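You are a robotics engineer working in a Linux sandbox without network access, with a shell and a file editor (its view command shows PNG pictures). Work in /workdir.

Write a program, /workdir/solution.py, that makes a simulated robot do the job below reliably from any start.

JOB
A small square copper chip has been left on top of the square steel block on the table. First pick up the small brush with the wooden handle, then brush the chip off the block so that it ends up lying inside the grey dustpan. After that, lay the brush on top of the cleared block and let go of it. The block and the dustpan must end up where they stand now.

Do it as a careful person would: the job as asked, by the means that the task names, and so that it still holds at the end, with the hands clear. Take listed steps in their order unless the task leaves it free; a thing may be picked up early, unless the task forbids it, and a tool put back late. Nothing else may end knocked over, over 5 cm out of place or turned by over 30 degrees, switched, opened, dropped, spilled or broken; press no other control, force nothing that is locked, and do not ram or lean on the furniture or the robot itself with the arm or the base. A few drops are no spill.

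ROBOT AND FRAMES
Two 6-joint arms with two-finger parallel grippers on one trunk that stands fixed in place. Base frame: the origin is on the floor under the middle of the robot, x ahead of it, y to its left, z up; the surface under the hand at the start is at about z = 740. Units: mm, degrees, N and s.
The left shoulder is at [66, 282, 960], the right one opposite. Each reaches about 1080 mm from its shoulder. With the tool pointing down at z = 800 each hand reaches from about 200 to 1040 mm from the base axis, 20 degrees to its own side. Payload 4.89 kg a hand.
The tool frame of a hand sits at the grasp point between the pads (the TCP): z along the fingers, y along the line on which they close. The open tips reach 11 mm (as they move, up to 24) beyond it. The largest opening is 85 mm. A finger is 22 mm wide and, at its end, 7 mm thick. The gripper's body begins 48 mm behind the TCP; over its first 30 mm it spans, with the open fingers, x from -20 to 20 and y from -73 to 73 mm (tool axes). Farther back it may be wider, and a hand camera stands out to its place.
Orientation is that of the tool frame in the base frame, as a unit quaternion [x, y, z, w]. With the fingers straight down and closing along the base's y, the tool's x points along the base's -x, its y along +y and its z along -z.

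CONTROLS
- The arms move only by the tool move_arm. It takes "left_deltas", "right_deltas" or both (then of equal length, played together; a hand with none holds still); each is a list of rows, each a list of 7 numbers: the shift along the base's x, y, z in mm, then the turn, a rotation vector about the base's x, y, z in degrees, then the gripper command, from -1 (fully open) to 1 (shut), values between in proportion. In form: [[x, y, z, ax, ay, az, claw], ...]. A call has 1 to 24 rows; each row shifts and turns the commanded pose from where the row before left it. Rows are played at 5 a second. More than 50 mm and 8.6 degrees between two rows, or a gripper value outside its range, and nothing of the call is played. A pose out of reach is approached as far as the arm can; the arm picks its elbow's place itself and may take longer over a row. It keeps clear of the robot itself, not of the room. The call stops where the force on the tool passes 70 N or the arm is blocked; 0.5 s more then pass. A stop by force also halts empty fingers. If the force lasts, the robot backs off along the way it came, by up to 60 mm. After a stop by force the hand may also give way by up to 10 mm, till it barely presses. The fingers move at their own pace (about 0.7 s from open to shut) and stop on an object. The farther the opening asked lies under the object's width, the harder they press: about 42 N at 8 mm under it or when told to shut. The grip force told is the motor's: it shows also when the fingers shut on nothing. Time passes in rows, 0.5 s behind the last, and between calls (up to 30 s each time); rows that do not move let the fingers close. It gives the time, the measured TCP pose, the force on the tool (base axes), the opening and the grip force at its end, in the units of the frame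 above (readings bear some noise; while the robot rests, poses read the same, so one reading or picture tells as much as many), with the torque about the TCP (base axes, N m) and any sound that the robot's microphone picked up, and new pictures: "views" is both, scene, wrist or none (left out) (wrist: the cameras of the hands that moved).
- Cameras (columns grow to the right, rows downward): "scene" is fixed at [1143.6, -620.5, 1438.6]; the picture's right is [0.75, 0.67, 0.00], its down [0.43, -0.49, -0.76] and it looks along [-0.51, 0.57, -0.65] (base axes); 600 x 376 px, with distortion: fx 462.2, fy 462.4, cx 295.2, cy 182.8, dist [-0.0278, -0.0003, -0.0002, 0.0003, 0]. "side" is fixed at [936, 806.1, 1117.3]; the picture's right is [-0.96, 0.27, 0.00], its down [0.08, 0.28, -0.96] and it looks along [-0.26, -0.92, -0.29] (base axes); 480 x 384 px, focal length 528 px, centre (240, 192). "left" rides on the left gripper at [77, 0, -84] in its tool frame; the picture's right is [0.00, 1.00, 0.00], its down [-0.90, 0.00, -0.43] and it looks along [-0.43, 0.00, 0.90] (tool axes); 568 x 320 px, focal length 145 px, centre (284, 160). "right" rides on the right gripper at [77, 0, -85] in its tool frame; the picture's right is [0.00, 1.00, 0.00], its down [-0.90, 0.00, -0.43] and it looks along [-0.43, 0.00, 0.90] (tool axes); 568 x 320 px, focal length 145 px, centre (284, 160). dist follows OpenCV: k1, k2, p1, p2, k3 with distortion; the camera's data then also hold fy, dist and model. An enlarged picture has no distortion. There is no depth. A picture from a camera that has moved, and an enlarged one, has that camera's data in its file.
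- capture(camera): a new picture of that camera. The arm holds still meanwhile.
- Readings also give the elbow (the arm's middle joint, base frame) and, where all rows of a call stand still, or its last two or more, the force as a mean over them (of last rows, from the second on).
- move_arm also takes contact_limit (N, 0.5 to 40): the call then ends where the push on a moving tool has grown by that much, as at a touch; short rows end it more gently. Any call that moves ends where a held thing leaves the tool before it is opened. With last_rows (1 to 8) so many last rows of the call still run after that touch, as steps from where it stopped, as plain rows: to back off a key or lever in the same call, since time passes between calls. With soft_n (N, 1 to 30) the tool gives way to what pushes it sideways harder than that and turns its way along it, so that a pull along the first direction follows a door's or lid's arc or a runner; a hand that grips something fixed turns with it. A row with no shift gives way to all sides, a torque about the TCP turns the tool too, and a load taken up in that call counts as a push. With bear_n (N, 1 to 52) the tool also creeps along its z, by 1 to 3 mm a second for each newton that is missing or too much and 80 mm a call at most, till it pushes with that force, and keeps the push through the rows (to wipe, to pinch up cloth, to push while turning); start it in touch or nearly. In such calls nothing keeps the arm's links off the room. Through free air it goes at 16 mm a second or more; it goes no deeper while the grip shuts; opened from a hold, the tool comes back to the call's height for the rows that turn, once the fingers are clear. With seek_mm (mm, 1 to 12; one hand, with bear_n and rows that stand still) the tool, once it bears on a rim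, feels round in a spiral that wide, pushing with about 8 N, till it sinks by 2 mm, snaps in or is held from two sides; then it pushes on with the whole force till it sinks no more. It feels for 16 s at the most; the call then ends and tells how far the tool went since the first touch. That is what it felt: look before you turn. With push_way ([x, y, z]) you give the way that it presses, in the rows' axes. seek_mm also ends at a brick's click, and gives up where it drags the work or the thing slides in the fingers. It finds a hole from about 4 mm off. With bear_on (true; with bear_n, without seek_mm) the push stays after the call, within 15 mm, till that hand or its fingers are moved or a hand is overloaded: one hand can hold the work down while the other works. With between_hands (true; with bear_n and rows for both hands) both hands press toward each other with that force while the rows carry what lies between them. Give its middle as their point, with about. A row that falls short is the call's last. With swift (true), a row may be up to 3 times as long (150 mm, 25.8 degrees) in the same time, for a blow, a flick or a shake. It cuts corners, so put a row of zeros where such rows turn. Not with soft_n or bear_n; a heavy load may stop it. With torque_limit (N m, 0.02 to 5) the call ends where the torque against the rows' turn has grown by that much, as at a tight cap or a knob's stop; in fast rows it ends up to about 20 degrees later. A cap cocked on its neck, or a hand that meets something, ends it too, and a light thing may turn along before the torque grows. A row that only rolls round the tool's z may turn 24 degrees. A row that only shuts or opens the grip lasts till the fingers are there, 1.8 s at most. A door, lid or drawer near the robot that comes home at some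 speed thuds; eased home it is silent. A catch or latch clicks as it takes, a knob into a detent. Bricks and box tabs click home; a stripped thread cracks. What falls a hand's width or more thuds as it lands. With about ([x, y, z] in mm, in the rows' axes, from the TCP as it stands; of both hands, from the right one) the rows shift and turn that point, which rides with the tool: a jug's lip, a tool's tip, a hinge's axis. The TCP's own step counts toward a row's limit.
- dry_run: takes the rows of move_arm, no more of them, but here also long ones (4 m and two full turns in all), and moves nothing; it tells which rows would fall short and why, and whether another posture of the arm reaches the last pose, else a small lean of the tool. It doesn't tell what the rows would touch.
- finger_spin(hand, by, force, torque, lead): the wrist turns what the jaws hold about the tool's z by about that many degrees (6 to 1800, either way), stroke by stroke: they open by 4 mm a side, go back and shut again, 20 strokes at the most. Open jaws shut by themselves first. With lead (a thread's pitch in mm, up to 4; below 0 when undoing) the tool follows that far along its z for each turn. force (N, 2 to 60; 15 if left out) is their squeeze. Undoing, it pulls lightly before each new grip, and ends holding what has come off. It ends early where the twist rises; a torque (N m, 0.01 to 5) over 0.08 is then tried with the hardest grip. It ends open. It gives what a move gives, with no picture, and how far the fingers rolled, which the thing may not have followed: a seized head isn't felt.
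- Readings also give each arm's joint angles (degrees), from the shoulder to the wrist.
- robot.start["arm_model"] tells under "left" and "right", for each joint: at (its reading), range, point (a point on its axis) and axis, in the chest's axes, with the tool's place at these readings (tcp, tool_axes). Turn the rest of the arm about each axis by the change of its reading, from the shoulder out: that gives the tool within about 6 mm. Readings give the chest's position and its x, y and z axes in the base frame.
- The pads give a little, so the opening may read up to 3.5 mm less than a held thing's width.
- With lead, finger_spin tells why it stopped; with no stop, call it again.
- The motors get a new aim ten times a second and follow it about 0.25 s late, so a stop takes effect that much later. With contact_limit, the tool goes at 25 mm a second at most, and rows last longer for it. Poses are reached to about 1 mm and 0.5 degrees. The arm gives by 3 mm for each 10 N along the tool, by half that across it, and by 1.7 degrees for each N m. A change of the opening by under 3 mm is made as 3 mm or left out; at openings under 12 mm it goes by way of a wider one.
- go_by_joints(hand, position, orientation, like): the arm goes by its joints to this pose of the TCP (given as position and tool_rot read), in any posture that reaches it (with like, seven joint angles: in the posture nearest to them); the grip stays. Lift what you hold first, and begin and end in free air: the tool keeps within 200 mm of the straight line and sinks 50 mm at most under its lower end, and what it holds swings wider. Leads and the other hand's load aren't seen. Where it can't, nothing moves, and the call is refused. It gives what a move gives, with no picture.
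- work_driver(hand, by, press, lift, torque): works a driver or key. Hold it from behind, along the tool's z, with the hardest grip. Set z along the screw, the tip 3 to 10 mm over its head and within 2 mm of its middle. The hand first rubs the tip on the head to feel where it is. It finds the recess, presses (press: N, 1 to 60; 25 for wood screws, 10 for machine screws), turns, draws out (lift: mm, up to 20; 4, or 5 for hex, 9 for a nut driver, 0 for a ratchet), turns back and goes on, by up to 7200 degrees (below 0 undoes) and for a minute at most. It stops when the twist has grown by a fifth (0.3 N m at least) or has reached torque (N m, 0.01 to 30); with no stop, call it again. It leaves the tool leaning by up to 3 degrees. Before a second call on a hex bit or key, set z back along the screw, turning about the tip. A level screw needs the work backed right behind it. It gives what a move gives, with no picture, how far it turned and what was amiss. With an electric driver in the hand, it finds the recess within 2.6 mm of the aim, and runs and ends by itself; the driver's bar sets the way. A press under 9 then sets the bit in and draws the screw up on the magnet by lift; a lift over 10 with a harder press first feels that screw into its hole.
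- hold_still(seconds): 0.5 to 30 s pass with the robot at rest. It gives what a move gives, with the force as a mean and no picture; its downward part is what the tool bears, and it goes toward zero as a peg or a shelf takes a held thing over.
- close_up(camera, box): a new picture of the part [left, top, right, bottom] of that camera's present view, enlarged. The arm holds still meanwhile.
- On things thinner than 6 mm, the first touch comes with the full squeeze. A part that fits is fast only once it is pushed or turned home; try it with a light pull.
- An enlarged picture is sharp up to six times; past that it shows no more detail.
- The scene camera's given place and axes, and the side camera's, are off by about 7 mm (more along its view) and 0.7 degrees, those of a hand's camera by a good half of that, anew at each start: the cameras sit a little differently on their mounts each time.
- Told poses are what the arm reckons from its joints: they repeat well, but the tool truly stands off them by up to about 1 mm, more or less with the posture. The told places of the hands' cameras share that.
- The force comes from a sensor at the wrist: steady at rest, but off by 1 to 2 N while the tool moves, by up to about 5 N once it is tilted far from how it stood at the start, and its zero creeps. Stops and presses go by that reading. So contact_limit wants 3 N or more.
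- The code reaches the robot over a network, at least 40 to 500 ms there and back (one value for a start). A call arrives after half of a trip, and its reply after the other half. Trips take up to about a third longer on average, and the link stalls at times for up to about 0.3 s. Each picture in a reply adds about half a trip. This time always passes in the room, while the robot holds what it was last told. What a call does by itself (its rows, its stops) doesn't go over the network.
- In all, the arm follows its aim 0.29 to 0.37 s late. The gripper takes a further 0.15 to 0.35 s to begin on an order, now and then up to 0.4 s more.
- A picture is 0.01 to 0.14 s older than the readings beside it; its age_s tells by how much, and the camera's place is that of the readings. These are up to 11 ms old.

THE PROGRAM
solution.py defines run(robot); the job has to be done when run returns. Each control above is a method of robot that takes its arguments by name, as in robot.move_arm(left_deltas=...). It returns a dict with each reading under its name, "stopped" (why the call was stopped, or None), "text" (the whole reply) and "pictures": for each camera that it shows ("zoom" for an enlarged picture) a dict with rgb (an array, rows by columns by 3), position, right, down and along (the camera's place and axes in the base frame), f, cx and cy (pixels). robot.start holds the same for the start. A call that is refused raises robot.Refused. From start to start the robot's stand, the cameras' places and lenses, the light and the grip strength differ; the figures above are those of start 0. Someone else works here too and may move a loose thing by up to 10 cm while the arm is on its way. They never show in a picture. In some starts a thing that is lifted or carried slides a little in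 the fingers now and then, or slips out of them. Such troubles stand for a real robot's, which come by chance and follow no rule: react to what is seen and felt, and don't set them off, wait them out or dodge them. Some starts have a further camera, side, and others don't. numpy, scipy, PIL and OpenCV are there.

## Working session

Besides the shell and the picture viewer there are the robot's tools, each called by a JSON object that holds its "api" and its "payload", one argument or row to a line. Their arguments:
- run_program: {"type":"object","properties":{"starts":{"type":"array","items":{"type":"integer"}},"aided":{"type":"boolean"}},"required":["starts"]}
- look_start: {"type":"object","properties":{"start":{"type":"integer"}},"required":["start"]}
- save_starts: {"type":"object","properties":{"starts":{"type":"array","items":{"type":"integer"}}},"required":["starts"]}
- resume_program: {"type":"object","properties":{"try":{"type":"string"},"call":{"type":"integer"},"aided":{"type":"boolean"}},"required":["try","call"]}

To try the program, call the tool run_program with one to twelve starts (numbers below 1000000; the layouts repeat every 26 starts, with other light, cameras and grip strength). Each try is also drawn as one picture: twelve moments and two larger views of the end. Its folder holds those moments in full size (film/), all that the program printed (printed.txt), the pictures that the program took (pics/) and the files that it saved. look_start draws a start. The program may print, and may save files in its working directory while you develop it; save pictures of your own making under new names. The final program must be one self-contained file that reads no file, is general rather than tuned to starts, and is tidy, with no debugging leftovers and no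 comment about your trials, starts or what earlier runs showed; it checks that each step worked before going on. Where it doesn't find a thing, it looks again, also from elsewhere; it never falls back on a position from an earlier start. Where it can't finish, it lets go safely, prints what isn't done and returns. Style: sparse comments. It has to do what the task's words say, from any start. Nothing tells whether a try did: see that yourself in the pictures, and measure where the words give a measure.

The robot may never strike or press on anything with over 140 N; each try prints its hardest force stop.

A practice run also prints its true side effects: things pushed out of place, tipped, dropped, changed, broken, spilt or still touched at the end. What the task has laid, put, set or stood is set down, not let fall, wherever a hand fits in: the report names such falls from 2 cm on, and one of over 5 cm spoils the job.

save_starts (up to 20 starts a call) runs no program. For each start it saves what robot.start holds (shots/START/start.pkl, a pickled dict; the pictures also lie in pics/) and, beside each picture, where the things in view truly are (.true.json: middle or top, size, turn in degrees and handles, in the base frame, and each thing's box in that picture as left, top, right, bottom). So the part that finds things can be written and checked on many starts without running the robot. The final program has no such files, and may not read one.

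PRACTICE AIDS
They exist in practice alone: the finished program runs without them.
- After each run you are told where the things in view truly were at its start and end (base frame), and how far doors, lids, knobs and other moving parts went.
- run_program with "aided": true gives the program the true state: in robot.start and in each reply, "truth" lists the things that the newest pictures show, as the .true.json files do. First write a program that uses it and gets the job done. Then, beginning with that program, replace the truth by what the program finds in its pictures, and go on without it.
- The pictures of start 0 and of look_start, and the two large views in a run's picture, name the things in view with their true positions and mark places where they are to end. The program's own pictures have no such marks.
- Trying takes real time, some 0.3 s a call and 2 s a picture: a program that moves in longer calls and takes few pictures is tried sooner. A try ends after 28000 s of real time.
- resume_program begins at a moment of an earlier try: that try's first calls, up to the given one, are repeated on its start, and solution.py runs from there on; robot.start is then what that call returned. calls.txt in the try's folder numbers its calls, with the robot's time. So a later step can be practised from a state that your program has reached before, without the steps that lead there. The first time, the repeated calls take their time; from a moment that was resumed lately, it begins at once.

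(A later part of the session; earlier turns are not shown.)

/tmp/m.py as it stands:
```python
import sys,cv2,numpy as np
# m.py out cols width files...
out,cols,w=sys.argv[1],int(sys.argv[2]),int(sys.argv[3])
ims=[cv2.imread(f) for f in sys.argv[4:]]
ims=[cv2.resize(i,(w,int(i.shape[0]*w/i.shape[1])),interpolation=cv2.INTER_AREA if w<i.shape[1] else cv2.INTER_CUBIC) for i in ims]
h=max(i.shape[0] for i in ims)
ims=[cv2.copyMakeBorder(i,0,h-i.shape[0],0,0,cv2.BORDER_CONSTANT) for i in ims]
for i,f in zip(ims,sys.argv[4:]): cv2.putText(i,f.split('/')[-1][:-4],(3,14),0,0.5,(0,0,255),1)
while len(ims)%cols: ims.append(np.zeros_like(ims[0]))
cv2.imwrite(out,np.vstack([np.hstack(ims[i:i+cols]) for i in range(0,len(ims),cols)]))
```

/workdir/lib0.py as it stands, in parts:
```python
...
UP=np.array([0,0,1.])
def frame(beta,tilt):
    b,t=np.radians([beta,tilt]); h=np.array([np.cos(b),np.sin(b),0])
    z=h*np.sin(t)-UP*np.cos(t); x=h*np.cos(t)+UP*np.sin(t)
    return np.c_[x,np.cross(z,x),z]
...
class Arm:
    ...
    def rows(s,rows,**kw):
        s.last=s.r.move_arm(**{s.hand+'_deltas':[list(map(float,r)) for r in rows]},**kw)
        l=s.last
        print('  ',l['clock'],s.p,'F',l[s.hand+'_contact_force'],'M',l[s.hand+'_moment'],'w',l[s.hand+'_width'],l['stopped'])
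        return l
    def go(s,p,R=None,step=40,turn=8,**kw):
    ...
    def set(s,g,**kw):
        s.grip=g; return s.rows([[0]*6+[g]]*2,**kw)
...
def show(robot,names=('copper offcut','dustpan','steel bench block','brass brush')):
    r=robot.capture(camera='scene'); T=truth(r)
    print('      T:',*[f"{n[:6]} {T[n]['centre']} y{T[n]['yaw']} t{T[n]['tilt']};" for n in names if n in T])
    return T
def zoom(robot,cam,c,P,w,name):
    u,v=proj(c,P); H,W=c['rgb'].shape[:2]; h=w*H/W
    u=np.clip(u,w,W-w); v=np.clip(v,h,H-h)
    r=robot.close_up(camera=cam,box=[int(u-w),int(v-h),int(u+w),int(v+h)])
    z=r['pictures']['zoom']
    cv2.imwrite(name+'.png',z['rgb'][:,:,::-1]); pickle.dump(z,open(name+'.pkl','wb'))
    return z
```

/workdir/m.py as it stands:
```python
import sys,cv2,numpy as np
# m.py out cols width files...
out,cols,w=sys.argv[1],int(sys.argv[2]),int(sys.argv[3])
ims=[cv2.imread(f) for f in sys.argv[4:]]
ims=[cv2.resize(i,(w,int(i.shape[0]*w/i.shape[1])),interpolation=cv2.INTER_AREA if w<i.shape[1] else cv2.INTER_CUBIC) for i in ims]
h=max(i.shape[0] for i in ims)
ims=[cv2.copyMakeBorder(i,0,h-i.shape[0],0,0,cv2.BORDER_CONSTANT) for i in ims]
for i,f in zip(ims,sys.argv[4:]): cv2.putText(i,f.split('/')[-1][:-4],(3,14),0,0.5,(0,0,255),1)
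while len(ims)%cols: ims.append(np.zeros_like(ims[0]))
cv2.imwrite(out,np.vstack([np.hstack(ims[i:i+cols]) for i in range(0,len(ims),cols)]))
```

{"api": "resume_program", "payload": {
  "try": "runs/005_start3",
  "call": 43,
  "aided": true
}}

```text
start 3: the program ran to its end; ended at 65 s after 36 calls; force stops 0; side effects: brass brush is still touched; dustpan is still touched; picture: runs/006_start3/film.png
truly, at the start (base frame, mm): brass brush middle [780.0, 185.0, 750.0], turned -180.0 degrees; copper offcut middle [800.0, -30.0, 773.0], turned 90.0 degrees; dustpan top [900.0, -270.0, 745.0], turned 90.0 degrees; steel bench block middle [800.0, -30.0, 755.0], turned 90.0 degrees
truly, at the end (base frame, mm): brass brush middle [879.0, -83.0, 793.0], turned -180.0 degrees; copper offcut middle [882.0, -169.0, 743.0], turned 90.0 degrees; dustpan top [900.0, -317.0, 745.0], turned 90.0 degrees; steel bench block middle [800.0, -30.0, 755.0], turned 90.0 degrees; dustpan middle [900.0, -355.0, 772.0], turned 90.0 degrees; plastic chair middle [910.0, -346.0, 403.0], turned 180.0 degrees
 4.7 796. ] F [0.1, 13.8, 3.8] M [0.42, -0.01, -0.03] w 18.0 None
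      T: copper [880.0, -129.0, 746.0] y90.0 t11; dustpa [900.0, -315.0, 772.0] y90.0 t0; steel  [800.0, -30.0, 755.0] y90.0 t0; brass  [880.0, -34.0, 768.0] y-180.0 t11;
   53.1 [879.6  -8.3 795.1] F [-1.1, 9.0, 1.9] M [0.11, 0.05, -0.05] w 18.0 None
      T: copper [880.0, -131.0, 747.0] y90.0 t13; dustpa [900.0, -316.0, 772.0] y90.0 t0; steel  [800.0, -30.0, 755.0] y90.0 t0; brass  [879.0, -36.0, 771.0] y180.0 t13;
   54.7 [879.2 -18.3 795.9] F [-0.9, 9.0, 2.3] M [0.07, 0.1, -0.11] w 18.0 None
      T: copper [880.0, -133.0, 747.0] y91.0 t14; dustpa [899.0, -318.0, 772.0] y91.0 t0; steel  [800.0, -30.0, 755.0] y90.0 t0; brass  [879.0, -38.0, 773.0] y-180.0 t14;
   56.1 [879.7 -28.7 797.1] F [-2.1, 10.2, 3.6] M [0.15, 0.13, -0.17] w 18.0 None
      T: copper [881.0, -135.0, 747.0] y90.0 t16; dustpa [900.0, -320.0, 772.0] y90.0 t0; steel  [800.0, -30.0, 755.0] y90.0 t0; brass  [879.0, -42.0, 776.0] y180.0 t16;
   57.4 [879.6 -37.5 797.8] F [-2.5, 10.5, 4.4] M [0.27, 0.15, -0.16] w 18.0 None
      T: copper [882.0, -137.0, 748.0] y90.0 t17; dustpa [900.0, -322.0, 772.0] y90.0 t0; steel  [800.0, -30.0, 755.0] y90.0 t0; brass  [879.0, -45.0, 780.0] y180.0 t17;
   59.0 [879.7 -47.6 799.4] F [1.0, 9.5, 3.4] M [0.16, -0.02, 0.02] w 18.0 None
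      T: copper [881.0, -140.0, 748.0] y90.0 t19; dustpa [900.0, -324.0, 772.0] y90.0 t0; steel  [800.0, -30.0, 755.0] y90.0 t0; brass  [880.0, -48.0, 784.0] y-180.0 t19;
   60.3 [878.7 -57.9 799.9] F [-1.7, 9.5, 3.4] M [0.06, 0.16, -0.15] w 18.0 None
      T: copper [882.0, -142.0, 748.0] y90.0 t20; dustpa [901.0, -326.0, 772.0] y90.0 t0; steel  [800.0, -30.0, 755.0] y90.0 t0; brass  [879.0, -52.0, 787.0] y179.0 t20;
   61.7 [880.8 -66.1 803.2] F [1.0, 12.8, 5.3] M [0.43, -0.1, 0.06] w 18.0 None
      T: copper [883.0, -147.0, 749.0] y90.0 t22; dustpa [900.0, -330.0, 773.0] y90.0 t0; steel  [800.0, -30.0, 755.0] y90.0 t0; brass  [881.0, -59.0, 792.0] y-180.0 t22;
   63.0 [880.8 -75.8 804.6] F [0.2, 11.7, 5.0] M [-0.03, 0.13, -0.07] w 18.0 None
      T: copper [884.0, -155.0, 750.0] y90.0 t26; dustpa [900.0, -338.0, 773.0] y90.0 t1; steel  [800.0, -30.0, 755.0] y90.0 t0; brass  [880.0, -69.0, 795.0] y-180.0 t26;
   64.6 [878.6 -91.3 801. ] F [-0.2, 0.5, -0.4] M [-0.06, 0.02, 0.0] w 18.0 None
      T: copper [882.0, -169.0, 743.0] y90.0 t0; dustpa [900.0, -355.0, 772.0] y90.0 t0; steel  [800.0, -30.0, 755.0] y90.0 t0; brass  [879.0, -83.0, 793.0] y-180.0 t28;
```

```bash
cd /workdir; d=runs/006_start3; head -18 $d/printed.txt | cut -c1-200;  L=($d/pics/0*_right.png); python3 m.py view/a.png 3 568 $d/z_3.png $d/z_6.png $(ls $d/film/*|tail -1) ${L[-3]} ${L[-2]} ${L[-1]}
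```

```text
      T: copper [880.0, -112.0, 743.0] y100.0 t0; dustpa [900.0, -308.0, 772.0] y90.0 t0; steel  [800.0, -30.0, 755.0] y90.0 t0; brass  [869.0, -16.0, 767.0] y-180.0 t11;
[ 900. -427.  789.]
   41.9 [ 899.9 -426.8  899.6] F [-0.1, 0.1, 0.3] M [0.0, -0.01, 0.01] w 42.4 None
   43.0 [ 900.  -427.2  831.4] F [0.3, -0.1, 0.6] M [0.03, 0.04, 0.02] w 42.4 None
   44.3 [ 899.6 -427.2  796.2] F [0.1, -0.1, 0.9] M [0.03, 0.02, 0.03] w 42.4 None
   46.0 [ 899.6 -427.3  796.4] F [0.1, -0.1, 0.9] M [-0.05, -0.2, 0.0] w 22.0 None
      T: copper [880.0, -113.0, 743.0] y100.0 t0; dustpa [900.0, -308.0, 772.0] y90.0 t0; steel  [800.0, -30.0, 755.0] y90.0 t0; brass  [869.0, -17.0, 767.0] y-180.0 t11;
   47.1 [868.9  38.2 792.6] F [-0.1, 0.3, -0.4] M [0.0, -0.02, -0.03] w 18.0 None
   48.0 [878.3  38.3 792.7] F [-0.4, 0.3, -0.3] M [0.0, -0.03, 0.02] w 18.0 None
   49.5 [878.9  17.9 792.8] F [-0.3, 0.9, -0.1] M [-0.04, -0.02, 0.01] w 18.0 None
      T: copper [880.0, -119.0, 743.0] y94.0 t0; dustpa [900.0, -308.0, 772.0] y90.0 t0; steel  [800.0, -30.0, 755.0] y90.0 t0; brass  [879.0, -22.0, 766.0] y-180.0 t10;
   50.6 [879.4  10.9 793.2] F [0.0, 8.4, 0.9] M [0.12, 0.03, -0.04] w 18.0 None
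      T: copper [880.0, -124.0, 744.0] y90.0 t0; dustpa [900.0, -311.0, 772.0] y90.0 t0; steel  [800.0, -30.0, 755.0] y90.0 t0; brass  [879.0, -29.0, 766.0] y-180.0 t11;
   51.8 [880.3   4.7 796. ] F [0.1, 13.8, 3.8] M [0.42, -0.01, -0.03] w 18.0 None
      T: copper [880.0, -129.0, 746.0] y90.0 t11; dustpa [900.0, -315.0, 772.0] y90.0 t0; steel  [800.0, -30.0, 755.0] y90.0 t0; brass  [880.0, -34.0, 768.0] y-180.0 t11;
   53.1 [879.6  -8.3 795.1] F [-1.1, 9.0, 1.9] M [0.11, 0.05, -0.05] w 18.0 None
      T: copper [880.0, -131.0, 747.0] y90.0 t13; dustpa [900.0, -316.0, 772.0] y90.0 t0; steel  [800.0, -30.0, 755.0] y90.0 t0; brass  [879.0, -36.0, 771.0] y180.0 t13;
   54.7 [879.2 -18.3 795.9] F [-0.9, 9.0, 2.3] M [0.07, 0.1, -0.11] w 18.0 None
```

View /workdir/view/a.png

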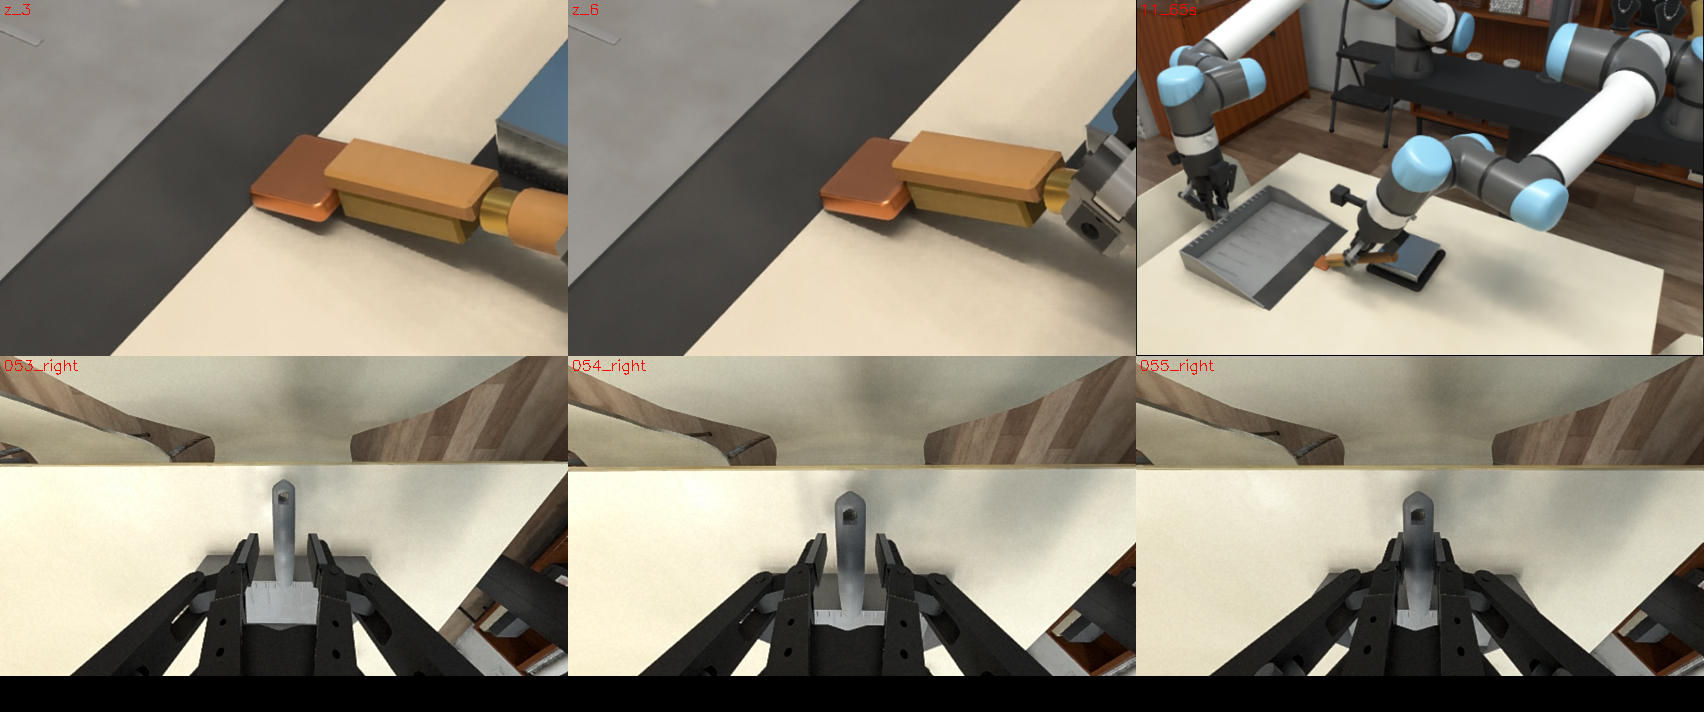

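```bash
cd /workdir; head -16 runs/005_start3/calls.txt | tr '\n' ';'; cat > exp.py <<'E'
def run(robot):
    T=show(robot)
    B=Arm(robot,'right')
    h=np.array([900,-410,787.])
    R=frame(90,40)
    B.grip=0.0
    B.go([h[0],h[1],950],frame(90,0),views='wrist')
    B.go(h-R[:,2]*90,R,views='both')
    c=B.last['pictures']['scene']
    zoom(robot,'scene',c,[900,-400,780],70,'z_0')
    zoom(robot,'side',robot.start['pictures']['side'] if 'side' in robot.start['pictures'] else robot.capture(camera='side')['pictures']['side'],[900,-400,780],110,'z_1')
    B.go(h-R[:,2]*8,R,step=15,views='wrist')
    B.set(1,views='both')
    print(robot.hold_still(seconds=1)['right_mean force'])
    show(robot)
    for i in range(3):
        B.go(B.p+UP*10,step=5); T=show(robot)
    l=robot.hold_still(seconds=5);print(l['right_mean force'],l['right_moment'],l['right_finger_force'])
    show(robot)
    zoom(robot,'scene',c,[900,-300,780],130,'z_2')
    B.go(B.p+[-100,0,0],step=15,views='wrist'); T=show(robot)
    l=robot.hold_still(seconds=15);print(l['right_mean force'],l['right_moment'],l['right_finger_force'])
    show(robot)
E
cat lib0.py exp.py > solution.py
```

```text
1 1.7 s move_arm;2 4.8 s move_arm;3 6.7 s move_arm;4 6.7 s capture;5 7.7 s move_arm;6 8.9 s move_arm;7 10.6 s move_arm;8 10.7 s capture;9 11.8 s move_arm;10 13.4 s hold_still;11 13.4 s capture;12 13.5 s close_up;13 13.6 s close_up;14 15.3 s move_arm;15 16.8 s move_arm;16 16.9 s capture;
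```

{"api": "resume_program", "payload": {
  "try": "runs/005_start3",
  "call": 11,
  "aided": true
}}

```text
start 3: the program ran to its end; ended at 51 s after 23 calls; force stops 0; side effects: brass brush is still touched; picture: runs/007_start3/film.png
truly, at the start (base frame, mm): brass brush middle [780.0, 185.0, 750.0], turned -180.0 degrees; copper offcut middle [800.0, -30.0, 773.0], turned 90.0 degrees; dustpan top [900.0, -270.0, 745.0], turned 90.0 degrees; steel bench block middle [800.0, -30.0, 755.0], turned 90.0 degrees
truly, at the end (base frame, mm): brass brush middle [780.0, 185.0, 830.0], turned -180.0 degrees; copper offcut middle [800.0, -30.0, 773.0], turned 90.0 degrees; dustpan top [878.0, -274.0, 745.0], turned 87.0 degrees; steel bench block middle [800.0, -30.0, 755.0], turned 90.0 degrees; dustpan middle [876.0, -312.0, 772.0], turned 87.0 degrees; plastic chair middle [910.0, -346.0, 403.0], turned 180.0 degrees; plastic chair middle [940.0, 236.0, 403.0], turned -1.0 degrees
      T: copper [800.0, -30.0, 773.0] y90.0 t0; steel  [800.0, -30.0, 755.0] y90.0 t0; brass  [780.0, 185.0, 830.0] y-180.0 t0;
   16.6 [ 899.3 -410.2  950.8] F [-0.4, 0.1, 0.0] M [-0.03, -0.07, 0.01] w 42.4 None
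   18.3 [ 900.  -467.7  856.3] F [0.3, -0.8, -0.2] M [0.11, -0.02, 0.0] w 42.4 None
   20.5 [ 900.3 -415.2  792.1] F [0.4, -0.7, 0.0] M [0.08, -0.03, -0.01] w 42.4 None
   22.3 [ 900.2 -415.3  792. ] F [0.1, -1.3, 0.3] M [0.16, 0.04, 0.06] w 22.0 None
[0.18, -1.17, 0.15]
      T: copper [800.0, -30.0, 773.0] y90.0 t0; dustpa [900.0, -308.0, 772.0] y90.0 t0; steel  [800.0, -30.0, 755.0] y90.0 t0; brass  [780.0, 185.0, 830.0] y-180.0 t0;
   25.1 [ 900.1 -414.8  802.4] F [0.9, -0.4, -2.7] M [-0.07, 0.1, 0.01] w 22.0 None
      T: copper [800.0, -30.0, 773.0] y90.0 t0; dustpa [900.0, -308.0, 779.0] y90.0 t2; steel  [800.0, -30.0, 755.0] y90.0 t0; brass  [780.0, 185.0, 830.0] y-180.0 t0;
   26.3 [ 900.1 -414.6  812.2] F [0.5, -0.3, -2.4] M [-0.12, 0.03, -0.04] w 22.0 None
      T: copper [800.0, -30.0, 773.0] y90.0 t0; dustpa [901.0, -308.0, 785.0] y90.0 t4; steel  [800.0, -30.0, 755.0] y90.0 t0; brass  [780.0, 185.0, 830.0] y-180.0 t0;
   27.5 [ 900.  -414.5  822.1] F [0.5, -0.3, -2.9] M [-0.07, 0.07, -0.03] w 22.0 None
      T: copper [800.0, -30.0, 773.0] y90.0 t0; dustpa [901.0, -309.0, 791.0] y90.0 t7; steel  [800.0, -30.0, 755.0] y90.0 t0; brass  [780.0, 185.0, 830.0] y-180.0 t0;
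[0.39, -0.33, -2.38] [0.08, -0.04, 0.03] 29.4
      T: copper [800.0, -30.0, 773.0] y90.0 t0; dustpa [900.0, -309.0, 791.0] y90.0 t7; steel  [800.0, -30.0, 755.0] y90.0 t0; brass  [780.0, 185.0, 830.0] y-180.0 t0;
   34.8 [ 831.4 -414.8  822.7] F [0.6, -0.9, -0.3] M [0.19, 0.02, 0.02] w 0.0 stopped in row 5 (right hand): the held thing left the tool; the commanded pose is now the measured one
      T: copper [800.0, -30.0, 773.0] y90.0 t0; dustpa [876.0, -312.0, 772.0] y87.0 t0; steel  [800.0, -30.0, 755.0] y90.0 t0; brass  [780.0, 185.0, 830.0] y-180.0 t0;
[0.72, -0.84, -0.08] [0.16, 0.02, 0.03] 23.6
      T: copper [800.0, -30.0, 773.0] y90.0 t0; dustpa [876.0, -312.0, 772.0] y87.0 t0; steel  [800.0, -30.0, 755.0] y90.0 t0; brass  [780.0, 185.0, 830.0] y-180.0 t0;
```

```bash
cd /workdir; d=runs/007_start3; L=($d/pics/0*_right.png); echo ${L[@]}; python3 m.py view/a.png 3 568 $d/z_0.png $d/z_1.png $d/z_2.png ${L[-4]} ${L[-2]} ${L[-1]}
```

```text
runs/007_start3/pics/016_right.png runs/007_start3/pics/017_right.png runs/007_start3/pics/021_right.png runs/007_start3/pics/022_right.png runs/007_start3/pics/035_right.png
```

View /workdir/view/a.png

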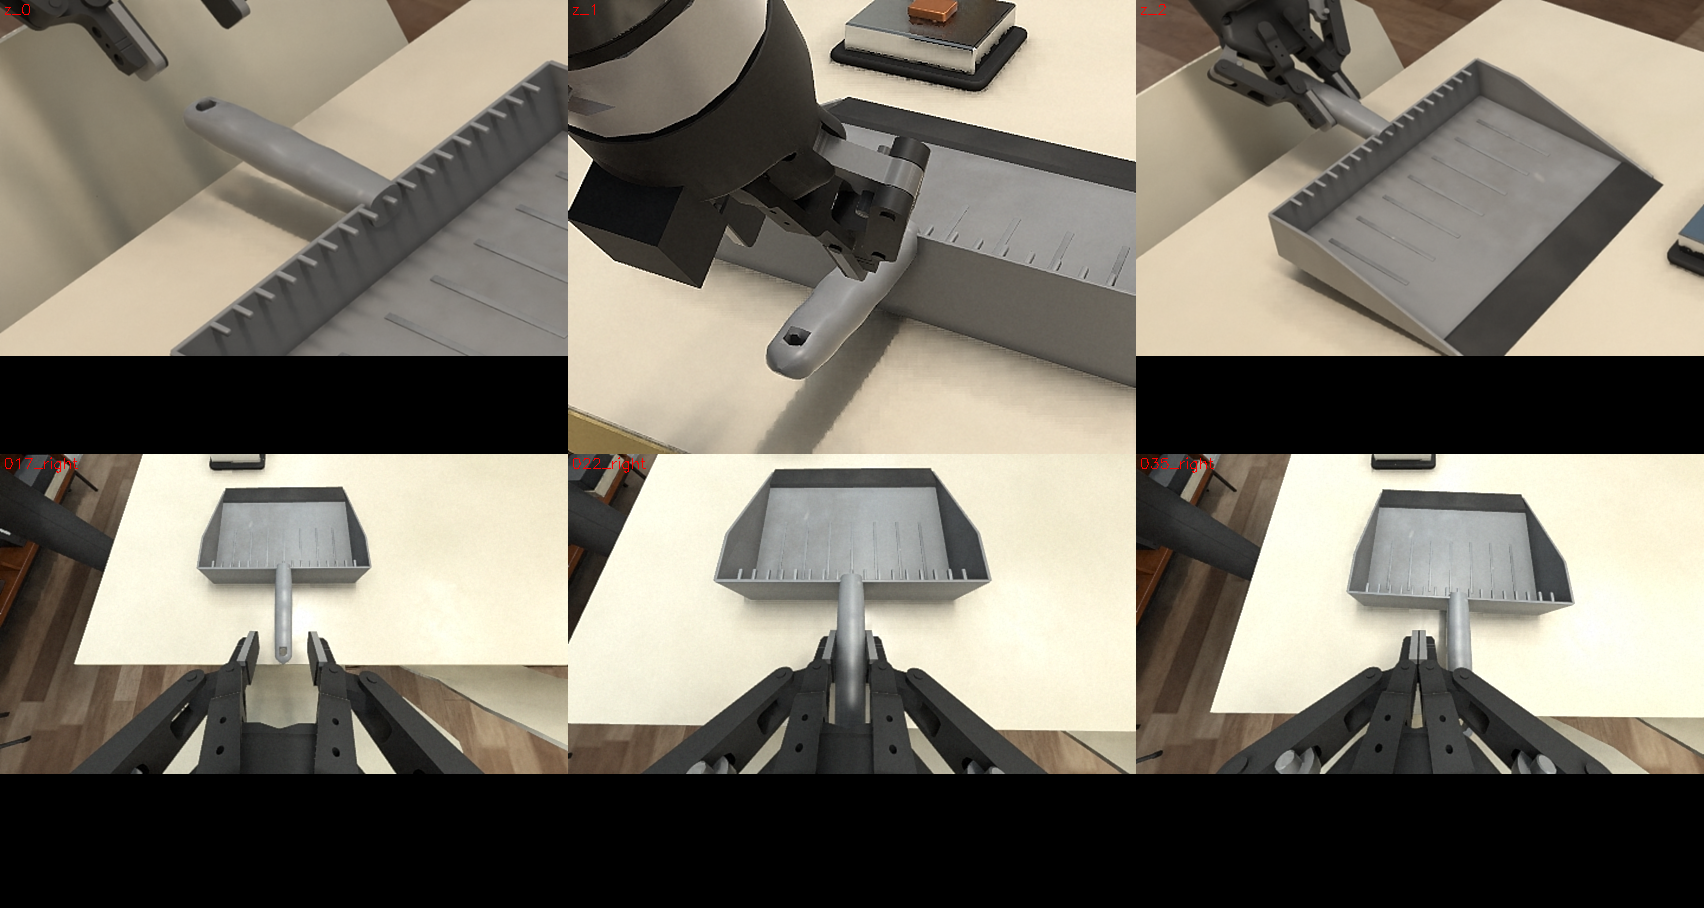

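```bash
cd /workdir; cat > geo.py <<'E'
import json,numpy as np,cv2
np.set_printoptions(precision=1,suppress=True,linewidth=150)
def load(f):
    c=json.load(open(f[:-4]+'.json')); c={k:(np.array(v) if isinstance(v,list) else v) for k,v in c.items()}
    c['rgb']=cv2.imread(f)[:,:,::-1].copy(); return c
def ray(c,u,v): return c['along']+c['right']*(u-c['cx'])/c['f']+c['down']*(v-c['cy'])/c['f']
def back(c,u,v,z):
    r=ray(c,u,v); return c['position']+r*(z-c['position'][2])/r[2]
def tri(cs,uvs):
    A=np.zeros((3,3));b=np.zeros(3)
    for c,(u,v) in zip(cs,uvs):
        r=ray(c,u,v); r/=np.linalg.norm(r); M=np.eye(3)-np.outer(r,r); A+=M;b+=M@c['position']
    return np.linalg.solve(A,b)
E
python3 - <<'E'
from geo import *
c=load('runs/007_start3/pics/022_right.png')
im=cv2.resize(c['rgb'][0:200,130:440],None,fx=5,fy=5,interpolation=cv2.INTER_CUBIC)
for u in range(130,440,10):
    cv2.line(im,((u-130)*5,0),((u-130)*5,8 if u%50 else 20),(255,0,0)); 
    if u%50==0: cv2.putText(im,str(u),((u-130)*5,35),0,0.5,(255,0,0))
for v in range(0,200,10):
    cv2.line(im,(0,v*5),(8,v*5),(255,0,0)); cv2.putText(im,str(v),(10,v*5),0,0.4,(255,0,0))
cv2.imwrite('view/a.png',im[:,:,::-1])
E
```

```text
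(no output)
```

View /workdir/view/a.png

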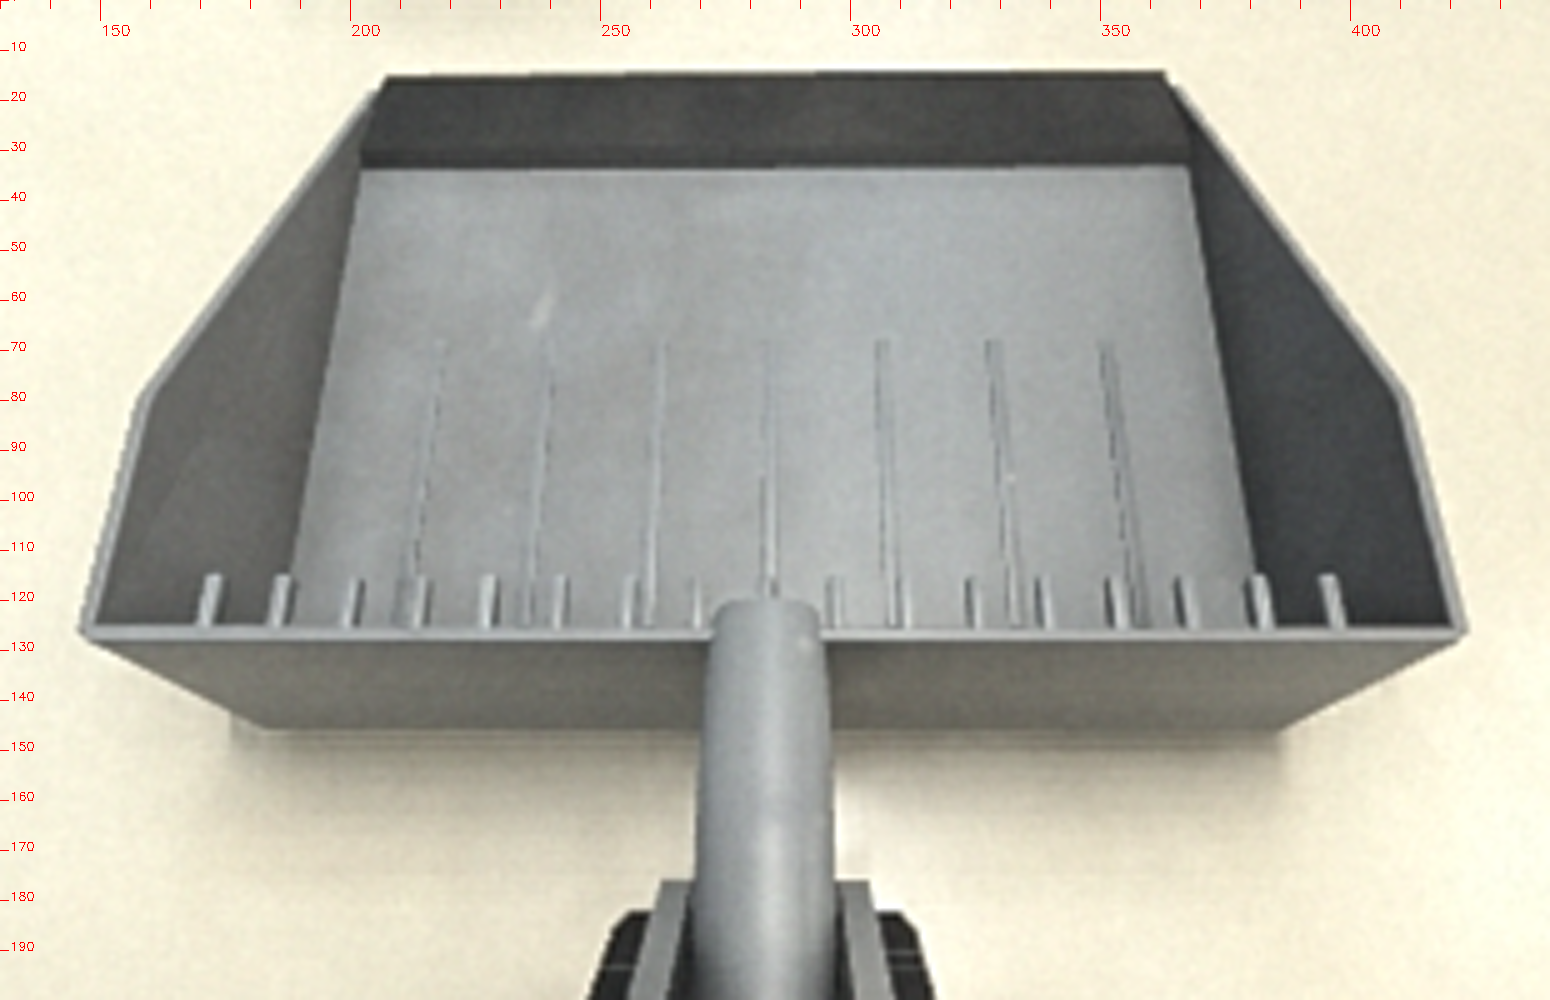

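```bash
cd /workdir; python3 - <<'E'
from geo import *
c=load('runs/007_start3/pics/022_right.png')
f=lambda x,y,z: back(c,130+x/5,y/5,z)
print('lip',f(386,76,741),f(1165,71,741))
print('ridge foot',f(360,171,743),f(1188,166,743))
print('ridge top',f(362,150,748),f(1188,146,748))
print('heel',f(268,729,740),f(1278,729,740))
for z in(785,790,795): print('backtop',z,f(80,634,z),f(1467,632,z),'knee',f(138,398,z),f(1410,398,z))
print('root',f(765,598,795))
print('rib',f(882,340,744),f(1108,340,744))
E
```

```text
lip [ 779.4 -131.8  741. ] [1026.  -128.9  741. ]
ridge foot [ 778.4 -174.7  743. ] [1025.9 -172.1  743. ]
ridge top [ 781.5 -173.8  748. ] [1023.2 -171.6  748. ]
heel [ 779.4 -350.   740. ] [1023.7 -349.8  740. ]
backtop 785 [ 775.  -348.2  785. ] [1028.1 -347.5  785. ] knee [ 774.2 -296.3  785. ] [1029.1 -295.9  785. ]
backtop 790 [ 780.2 -350.8  790. ] [1022.8 -350.1  790. ] knee [ 779.5 -301.1  790. ] [1023.7 -300.6  790. ]
backtop 795 [ 785.4 -353.4  795. ] [1017.5 -352.7  795. ] knee [ 784.7 -305.8  795. ] [1018.4 -305.4  795. ]
root [ 899.8 -346.5  795. ]
rib [ 931.5 -237.8  744. ] [ 993.8 -237.7  744. ]
```

```bash
cd /workdir; cat > exp.py <<'E'
G=45
def run(robot):
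    T=show(robot); y0=-30
    B=Arm(robot,'right'); A=Arm(robot,'left')
    loc=np.array([71.8,0,107.1])
    def tipto(P,beta,pitch,**kw):
        A.last=robot.hold_still(seconds=0.5)
        R=frame(beta,G-pitch); return A.go(np.array(P)-R@loc,R,**kw)
    h=np.array([900,-428,789.])
    R=frame(90,40)
    B.grip=0.0
    B.go([h[0],h[1],950],frame(90,0))
    B.go(h-R[:,2]*90,R)
    B.go(h-R[:,2]*2,R,step=15)
    B.set(1,views='wrist')
    heel=B.R.T@(np.array([900,-355,740])-B.p)
    def panto(x,y,th,**kw):
        R=frame(90,40+th); B.go(np.array([x,y,740])-R@heel,R,**kw); return show(robot)
    tipto([800,y0+35,810],-90,15,views='wrist')
    panto(800,-355,0,step=12)
    panto(800,-330,0,step=12)
    for th in(2,4,6.3):
        T=panto(800,-330,th,turn=1)
    print([t for t in robot.capture(camera='scene')['truth'] if t['name']=='dustpan'])
    panto(800,-305,6.3,step=5)
    panto(800,-290,6.3,step=1.2,contact_limit=3)
    c=robot.capture(camera='scene')['pictures']['scene']
    zoom(robot,'scene',c,[800,-80,765],50,'z_0')
    tipto([800,y0+25,771.5],-90,15,step=10,views='wrist')
    for y in (-50,-60,-70,-77,-83):
        tipto([800,y,771.5],-90,15,step=8,views='wrist'); show(robot)
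    zoom(robot,'scene',c,[800,-80,765],50,'z_1')
    A.go(A.p+[0,10,25],views='wrist')
    panto(800,-320,6.3,step=5)
    panto(800,-320,0,turn=1)
    zoom(robot,'scene',c,[800,-100,755],50,'z_2')
    robot.hold_still(seconds=5);show(robot)
    T=panto(890,-320,0,step=10)
    cp=T['copper offcut']['centre']
    tipto([cp[0],cp[1]+30,800],-90,15)
    tipto([cp[0],cp[1]+30,744],-90,15,step=10,views='wrist')
    lip=-320+218.5
    for d,z in((0,744),(15,746),(30,748),(42,749.5),(55,749),(70,746.5),(85,746),(100,746)):
        tipto([cp[0],lip-d,z],-90,15,step=8,views='wrist'); show(robot)
E
cat lib0.py exp.py > solution.py
```

```text
(no output)
```

{"api": "resume_program", "payload": {
  "try": "runs/005_start3",
  "call": 11,
  "aided": true
}}

```text
start 3: the program ran to its end; ended at 86 s after 80 calls; force stops 0; side effects: brass brush is still touched; dustpan is still touched; picture: runs/008_start3/film.png
truly, at the start (base frame, mm): brass brush middle [780.0, 185.0, 750.0], turned -180.0 degrees; copper offcut middle [800.0, -30.0, 773.0], turned 90.0 degrees; dustpan top [900.0, -270.0, 745.0], turned 90.0 degrees; steel bench block middle [800.0, -30.0, 755.0], turned 90.0 degrees
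truly, at the end (base frame, mm): brass brush middle [872.0, -125.0, 777.0], turned 180.0 degrees; copper offcut middle [867.0, -220.0, 750.0], turned -90.0 degrees; dustpan top [889.0, -234.0, 748.0], turned 90.0 degrees; steel bench block middle [800.0, -30.0, 755.0], turned 90.0 degrees; dustpan middle [889.0, -272.0, 776.0], turned 90.0 degrees; plastic chair middle [910.0, -346.0, 403.0], turned 180.0 degrees
.0] y90.0 t0; brass  [799.0, 4.0, 827.0] y180.0 t15;
   62.6 [ 888.9 -394.6  790.2] F [0.3, -0.5, -2.7] M [-0.24, 0.0, -0.04] w 22.0 None
      T: copper [873.0, -106.0, 746.0] y-52.0 t171; dustpa [889.0, -271.0, 776.0] y90.0 t1; steel  [800.0, -30.0, 755.0] y90.0 t0; brass  [800.0, 4.0, 827.0] y180.0 t15;
   64.8 [873.9  39.2 857. ] F [-0.2, -0.2, -0.3] M [0.07, -0.01, 0.0] w 18.0 None
   67.8 [873.1  39.  801.3] F [0.3, 0.1, -0.3] M [0.04, 0.05, -0.01] w 18.0 None
   70.5 [872.6  14.6 800.5] F [0.1, 0.2, -0.5] M [0.0, 0.05, -0.04] w 18.0 None
      T: copper [871.0, -124.0, 749.0] y-60.0 t169; dustpa [889.0, -272.0, 776.0] y90.0 t1; steel  [800.0, -30.0, 755.0] y90.0 t0; brass  [872.0, -24.0, 775.0] y180.0 t15;
   72.7 [873.5  -1.1 802.9] F [0.4, 0.5, -0.4] M [-0.02, 0.07, -0.06] w 18.0 None
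      T: copper [867.0, -138.0, 751.0] y-78.0 t169; dustpa [889.0, -272.0, 776.0] y90.0 t1; steel  [800.0, -30.0, 755.0] y90.0 t0; brass  [873.0, -41.0, 777.0] y180.0 t15;
   75.0 [872.8 -15.5 804.8] F [0.2, 0.5, -0.4] M [-0.02, 0.06, -0.04] w 18.0 None
      T: copper [866.0, -149.0, 751.0] y-90.0 t173; dustpa [889.0, -272.0, 776.0] y90.0 t1; steel  [800.0, -30.0, 755.0] y90.0 t0; brass  [872.0, -55.0, 779.0] y180.0 t15;
   77.2 [872.9 -28.  806.3] F [0.0, 0.4, 0.0] M [0.01, 0.03, -0.03] w 18.0 None
      T: copper [867.0, -162.0, 749.0] y-90.0 t179; dustpa [889.0, -272.0, 776.0] y90.0 t1; steel  [800.0, -30.0, 755.0] y90.0 t0; brass  [873.0, -67.0, 780.0] y-180.0 t15;
   79.5 [872.9 -40.7 806. ] F [0.2, 0.7, -0.3] M [-0.05, 0.06, -0.06] w 18.0 None
      T: copper [867.0, -174.0, 750.0] y-90.0 t179; dustpa [889.0, -272.0, 776.0] y90.0 t1; steel  [800.0, -30.0, 755.0] y90.0 t0; brass  [873.0, -80.0, 780.0] y-180.0 t15;
   81.7 [872.9 -56.  803.4] F [0.4, 1.0, 0.7] M [-0.14, 0.09, -0.05] w 18.0 None
      T: copper [867.0, -190.0, 750.0] y-90.0 t179; dustpa [889.0, -272.0, 776.0] y90.0 t1; steel  [800.0, -30.0, 755.0] y90.0 t0; brass  [873.0, -95.0, 778.0] y180.0 t15;
   83.9 [873.3 -70.3 803. ] F [0.2, 1.1, 1.7] M [-0.18, 0.09, -0.02] w 18.0 None
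      T: copper [867.0, -204.0, 750.0] y-90.0 t179; dustpa [889.0, -272.0, 776.0] y90.0 t1; steel  [800.0, -30.0, 755.0] y90.0 t0; brass  [873.0, -110.0, 777.0] y180.0 t15;
   86.2 [872.6 -85.6 803.2] F [0.3, 1.3, 2.2] M [-0.26, 0.06, -0.01] w 18.0 None
      T: copper [867.0, -220.0, 750.0] y-90.0 t179; dustpa [889.0, -272.0, 776.0] y90.0 t1; steel  [800.0, -30.0, 755.0] y90.0 t0; brass  [872.0, -125.0, 778.0] y180.0 t15;
```

```bash
cd /workdir; d=$(ls -d runs/*|tail -1); head -48 $d/printed.txt | sed 's/steel  \[800.0, -30.0, 755.0\] y90.0 t0;//; s/\.0\b//g' | cut -c1-330;  L=($d/pics/0*_left.png); python3 m.py view/a.png 3 568 $d/z_0.png $d/z_1.png $d/z_2.png ${L[-15]} ${L[-9]} ${L[-1]}
```

```text
      T: copper [800, -30, 773] y90 t0;  brass  [780, 185, 830] y-180 t0;
   16.6 [ 899.8 -427.9  950.8] F [-0.2, 0.2, -0.1] M [-0.03, -0.05, 0] w 42.4 None
   18.5 [ 900.2 -486.3  858.3] F [0.7, -0.4, -0.2] M [0.06, 0.05, 0.02] w 42.4 None
   20.4 [ 899.3 -429.4  789.4] F [0.7, -0.9, -0.4] M [0.15, 0.02, 0] w 42.4 None
   21.9 [ 899.2 -429.5  789.6] F [0.3, -1, 0.9] M [0.16, 0.17, 0.15] w 22 None
   24.2 [800.4 120.8 866.6] F [0.2, 0.4, -0.4] M [-0.02, 0.06, -0.04] w 18 None
   26.8 [ 799.7 -429.7  789.8] F [0.7, -0.3, -0.5] M [0.07, -0.1, -0.08] w 22 None
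      T: copper [800, -30, 773] y90 t0; dustpa [801, -308, 772] y90 t0;  brass  [800, 81, 842] y180 t15;
   28.1 [ 799.2 -404.3  788.8] F [0.4, -1, -0.7] M [0.06, -0.06, -0.08] w 22 None
      T: copper [800, -30, 773] y90 t0; dustpa [799, -283, 772] y90 t0;  brass  [800, 81, 842] y180 t15;
   29.3 [ 798.9 -406.4  787.6] F [-0.7, -0.1, 2.7] M [0.14, -0.05, 0.05] w 22 None
      T: copper [800, -30, 773] y90 t0; dustpa [799, -284, 772] y90 t0;  brass  [800, 81, 842] y180 t15;
   30.5 [ 799.6 -408.2  782.8] F [-0.1, -0.2, -0.1] M [0.07, -0.02, 0.1] w 22 None
      T: copper [800, -30, 773] y90 t0; dustpa [800, -285, 772] y90 t0;  brass  [800, 81, 842] y180 t15;
   31.8 [ 799.2 -409.4  781.6] F [0.8, -0.1, 0.1] M [0.03, -0.04, 0.02] w 22 None
      T: copper [800, -30, 773] y90 t0; dustpa [800, -285, 772] y90 t0;  brass  [800, 81, 842] y180 t15;
[{'name': 'dustpan', 'top': [800, -247, 745], 'size': [143, 202], 'yaw': 90}, {'name': 'dustpan', 'centre': [800, -285, 772], 'size': [343, 245, 64], 'yaw': 90, 'tilt': 0, 'foot_top_z': [740, 804], 'handles': [[800, -404, 789]]}]
   33.7 [ 799.1 -386.7  781.5] F [0.3, -2.3, 4] M [0.15, -0.17, -0.15] w 22 None
      T: copper [800, -30, 773] y90 t0; dustpa [800, -263, 772] y90 t0;  brass  [800, 81, 842] y180 t15;
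   34.9 [ 799.1 -385.6  781.5] F [0.1, -0.8, 3.9] M [0.26, -0.05, 0.14] w 22 stopped in row 3 (right hand): the force on the tool changed by as much as was asked; the commanded pose now lies on the row's line, as far along as the tool got
      T: copper [800, -30, 773] y90 t0; dustpa [800, -262, 772] y90 t0;  brass  [800, 81, 842] y180 t15;
   37.9 [800.1 110.4 828.3] F [0, 0.6, 0.2] M [0.02, 0.01, 0] w 18 None
   40.9 [799.8  66.3 828.7] F [0, 0.8, -0.1] M [0, 0.01, -0.02] w 18 None
      T: copper [800, -67, 773] y90 t0; dustpa [799, -262, 772] y90 t0;  brass  [800, 27, 803] y-180 t15;
   43.1 [800.   55.3 827.9] F [-0.3, 0.6, -0.7] M [-0.03, 0.02, -0.02] w 18 None
      T: copper [800, -78, 773] y90 t0; dustpa [799, -262, 772] y90 t0;  brass  [800, 16, 803] y180 t15;
   45.4 [800.5  45.2 828.5] F [0, 0.7, -0.6] M [-0.07, 0.02, -0.03] w 18 None
      T: copper [800, -108, 747] y-90 t170; dustpa [799, -262, 772] y90 t0;  brass  [800, 6, 803] y180 t15;
   47.4 [799.4  39.  828.4] F [-0.4, 0.8, -0.1] M [-0.04, -0.01, 0] w 18 None
      T: copper [800, -107, 747] y-90 t170; dustpa [799, -262, 772] y90 t0;  brass  [799, 0, 803] y180 t15;
   49.4 [800.5  32.8 828.2] F [-0.3, 0.8, -0.4] M [-0.07, -0.02, 0.02] w 18 None
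      T: copper [800, -107, 747] y-90 t170; dustpa [799, -262, 772] y90 t0;  brass  [800, -6, 802] y180 t15;
   50.5 [799.6  42.9 853.5] F [0.3, 0.5, -0.7] M [-0.04, 0.04, -0.04] w 18 None
   51.8 [ 799.3 -399.7  780.7] F [-0.5, 1.5, 5] M [0.29, -0.02, 0.03] w 22 None
      T: copper [801, -121, 748] y-91 t171; dustpa [800, -276, 772] y90 t0;  brass  [799, 4, 828] y180 t15;
   54 [ 798.7 -395.   787.6] F [0.9, -1.5, -0.6] M [0.43, 0.21, -0.08] w 22 None
      T: copper [800, -117, 747] y-91 t169; dustpa [799, -272, 775] y90 t1;  brass  [799, 4, 827] y180 t15;
      T: copper [800, -117, 747] y-91 t169; dustpa [799, -272, 775] y90 t1;  brass  [799, 4, 827] y180 t15;
   62.6 [ 888.9 -394.6  790.2] F [0.3, -0.5, -2.7] M [-0.24, 0, -0.04] w 22 None
      T: copper [873, -106, 746] y-52 t171; dustpa [889, -271, 776] y90 t1;  brass  [800, 4, 827] y180 t15;
   64.8 [873.9  39.2 857. ] F [-0.2, -0.2, -0.3] M [0.07, -0.01, 0] w 18 None
   67.8 [873.1  39.  801.3] F [0.3, 0.1, -0.3] M [0.04, 0.05, -0.01] w 18 None
   70.5 [872.6  14.6 800.5] F [0.1, 0.2, -0.5] M [0, 0.05, -0.04] w 18 None
      T: copper [871, -124, 749] y-60 t169; dustpa [889, -272, 776] y90 t1;  brass  [872, -24, 775] y180 t15;
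   72.7 [873.5  -1.1 802.9] F [0.4, 0.5, -0.4] M [-0.02, 0.07, -0.06] w 18 None
      T: copper [867, -138, 751] y-78 t169; dustpa [889, -272, 776] y90 t1;  brass  [873, -41, 777] y180 t15;
   75 [872.8 -15.5 804.8] F [0.2, 0.5, -0.4] M [-0.02, 0.06, -0.04] w 18 None
      T: copper [866, -149, 751] y-90 t173; dustpa [889, -272, 776] y90 t1;  brass  [872, -55, 779] y180 t15;
```

View /workdir/view/a.png

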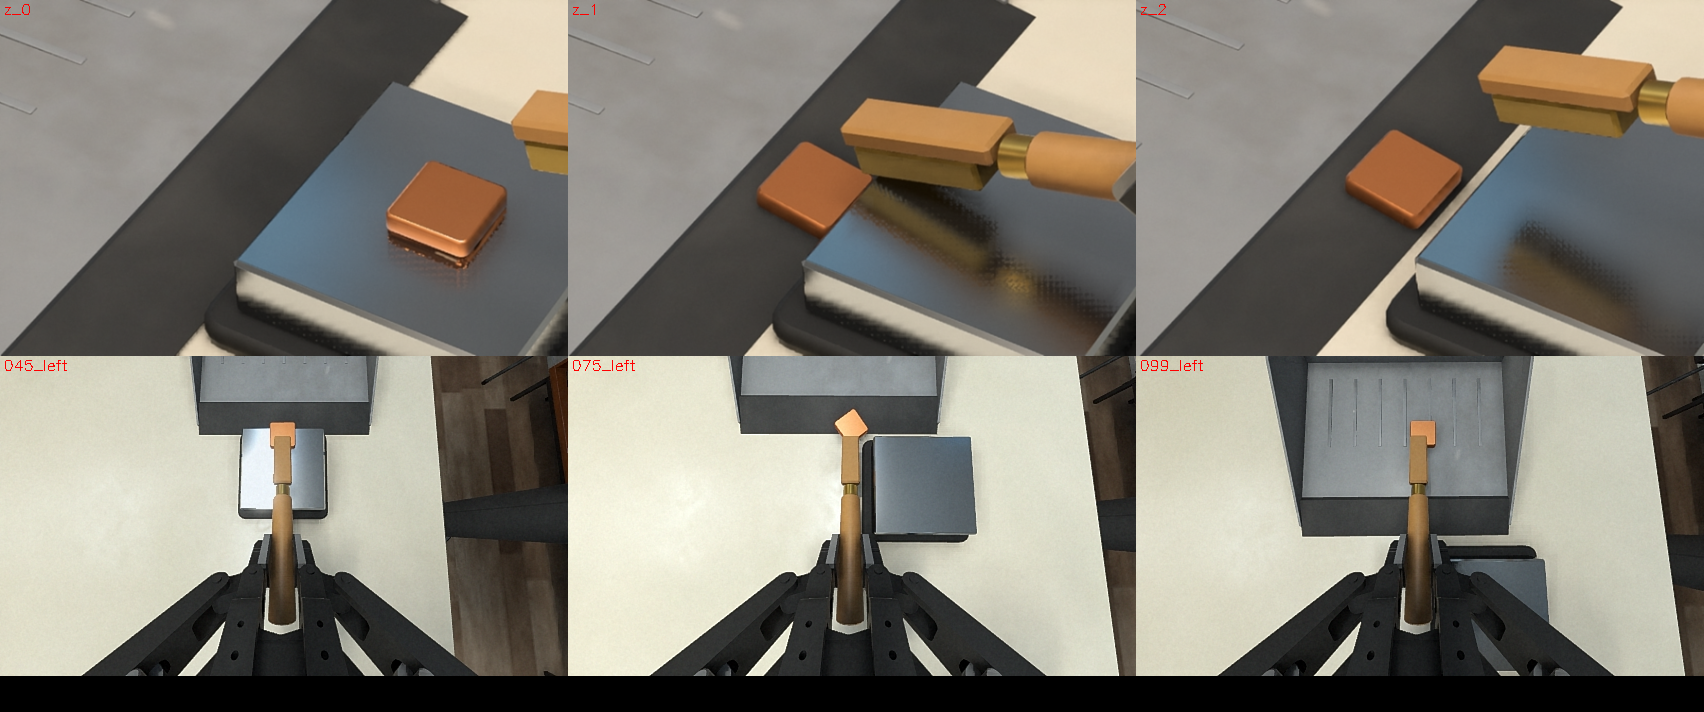

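```bash
cd /workdir; sed -n 28,38p runs/008_start3/calls.txt | tr '\n' ';'; cat > exp.py <<'E'
ROWS=%s
def run(robot):
    A=Arm(robot,'left'); show(robot)
    A.go(A.p+[0,15,0.5])
    A.rows([[0,-d,0,0,0,0,1] for d in ROWS],swift=True,views='wrist')
    show(robot); robot.hold_still(seconds=1); show(robot)
E
cp exp.py exp_t.txt; cat lib0.py > solution.py; sed 's/%s/[50,50,50]/' exp_t.txt >> solution.py
```

```text
28 31.9 s capture;29 32.0 s capture;30 33.7 s move_arm;31 33.7 s capture;32 34.9 s move_arm;33 34.9 s capture;34 35.0 s capture;35 35.1 s close_up;36 36.2 s hold_still;37 37.9 s move_arm;38 39.0 s hold_still;
```

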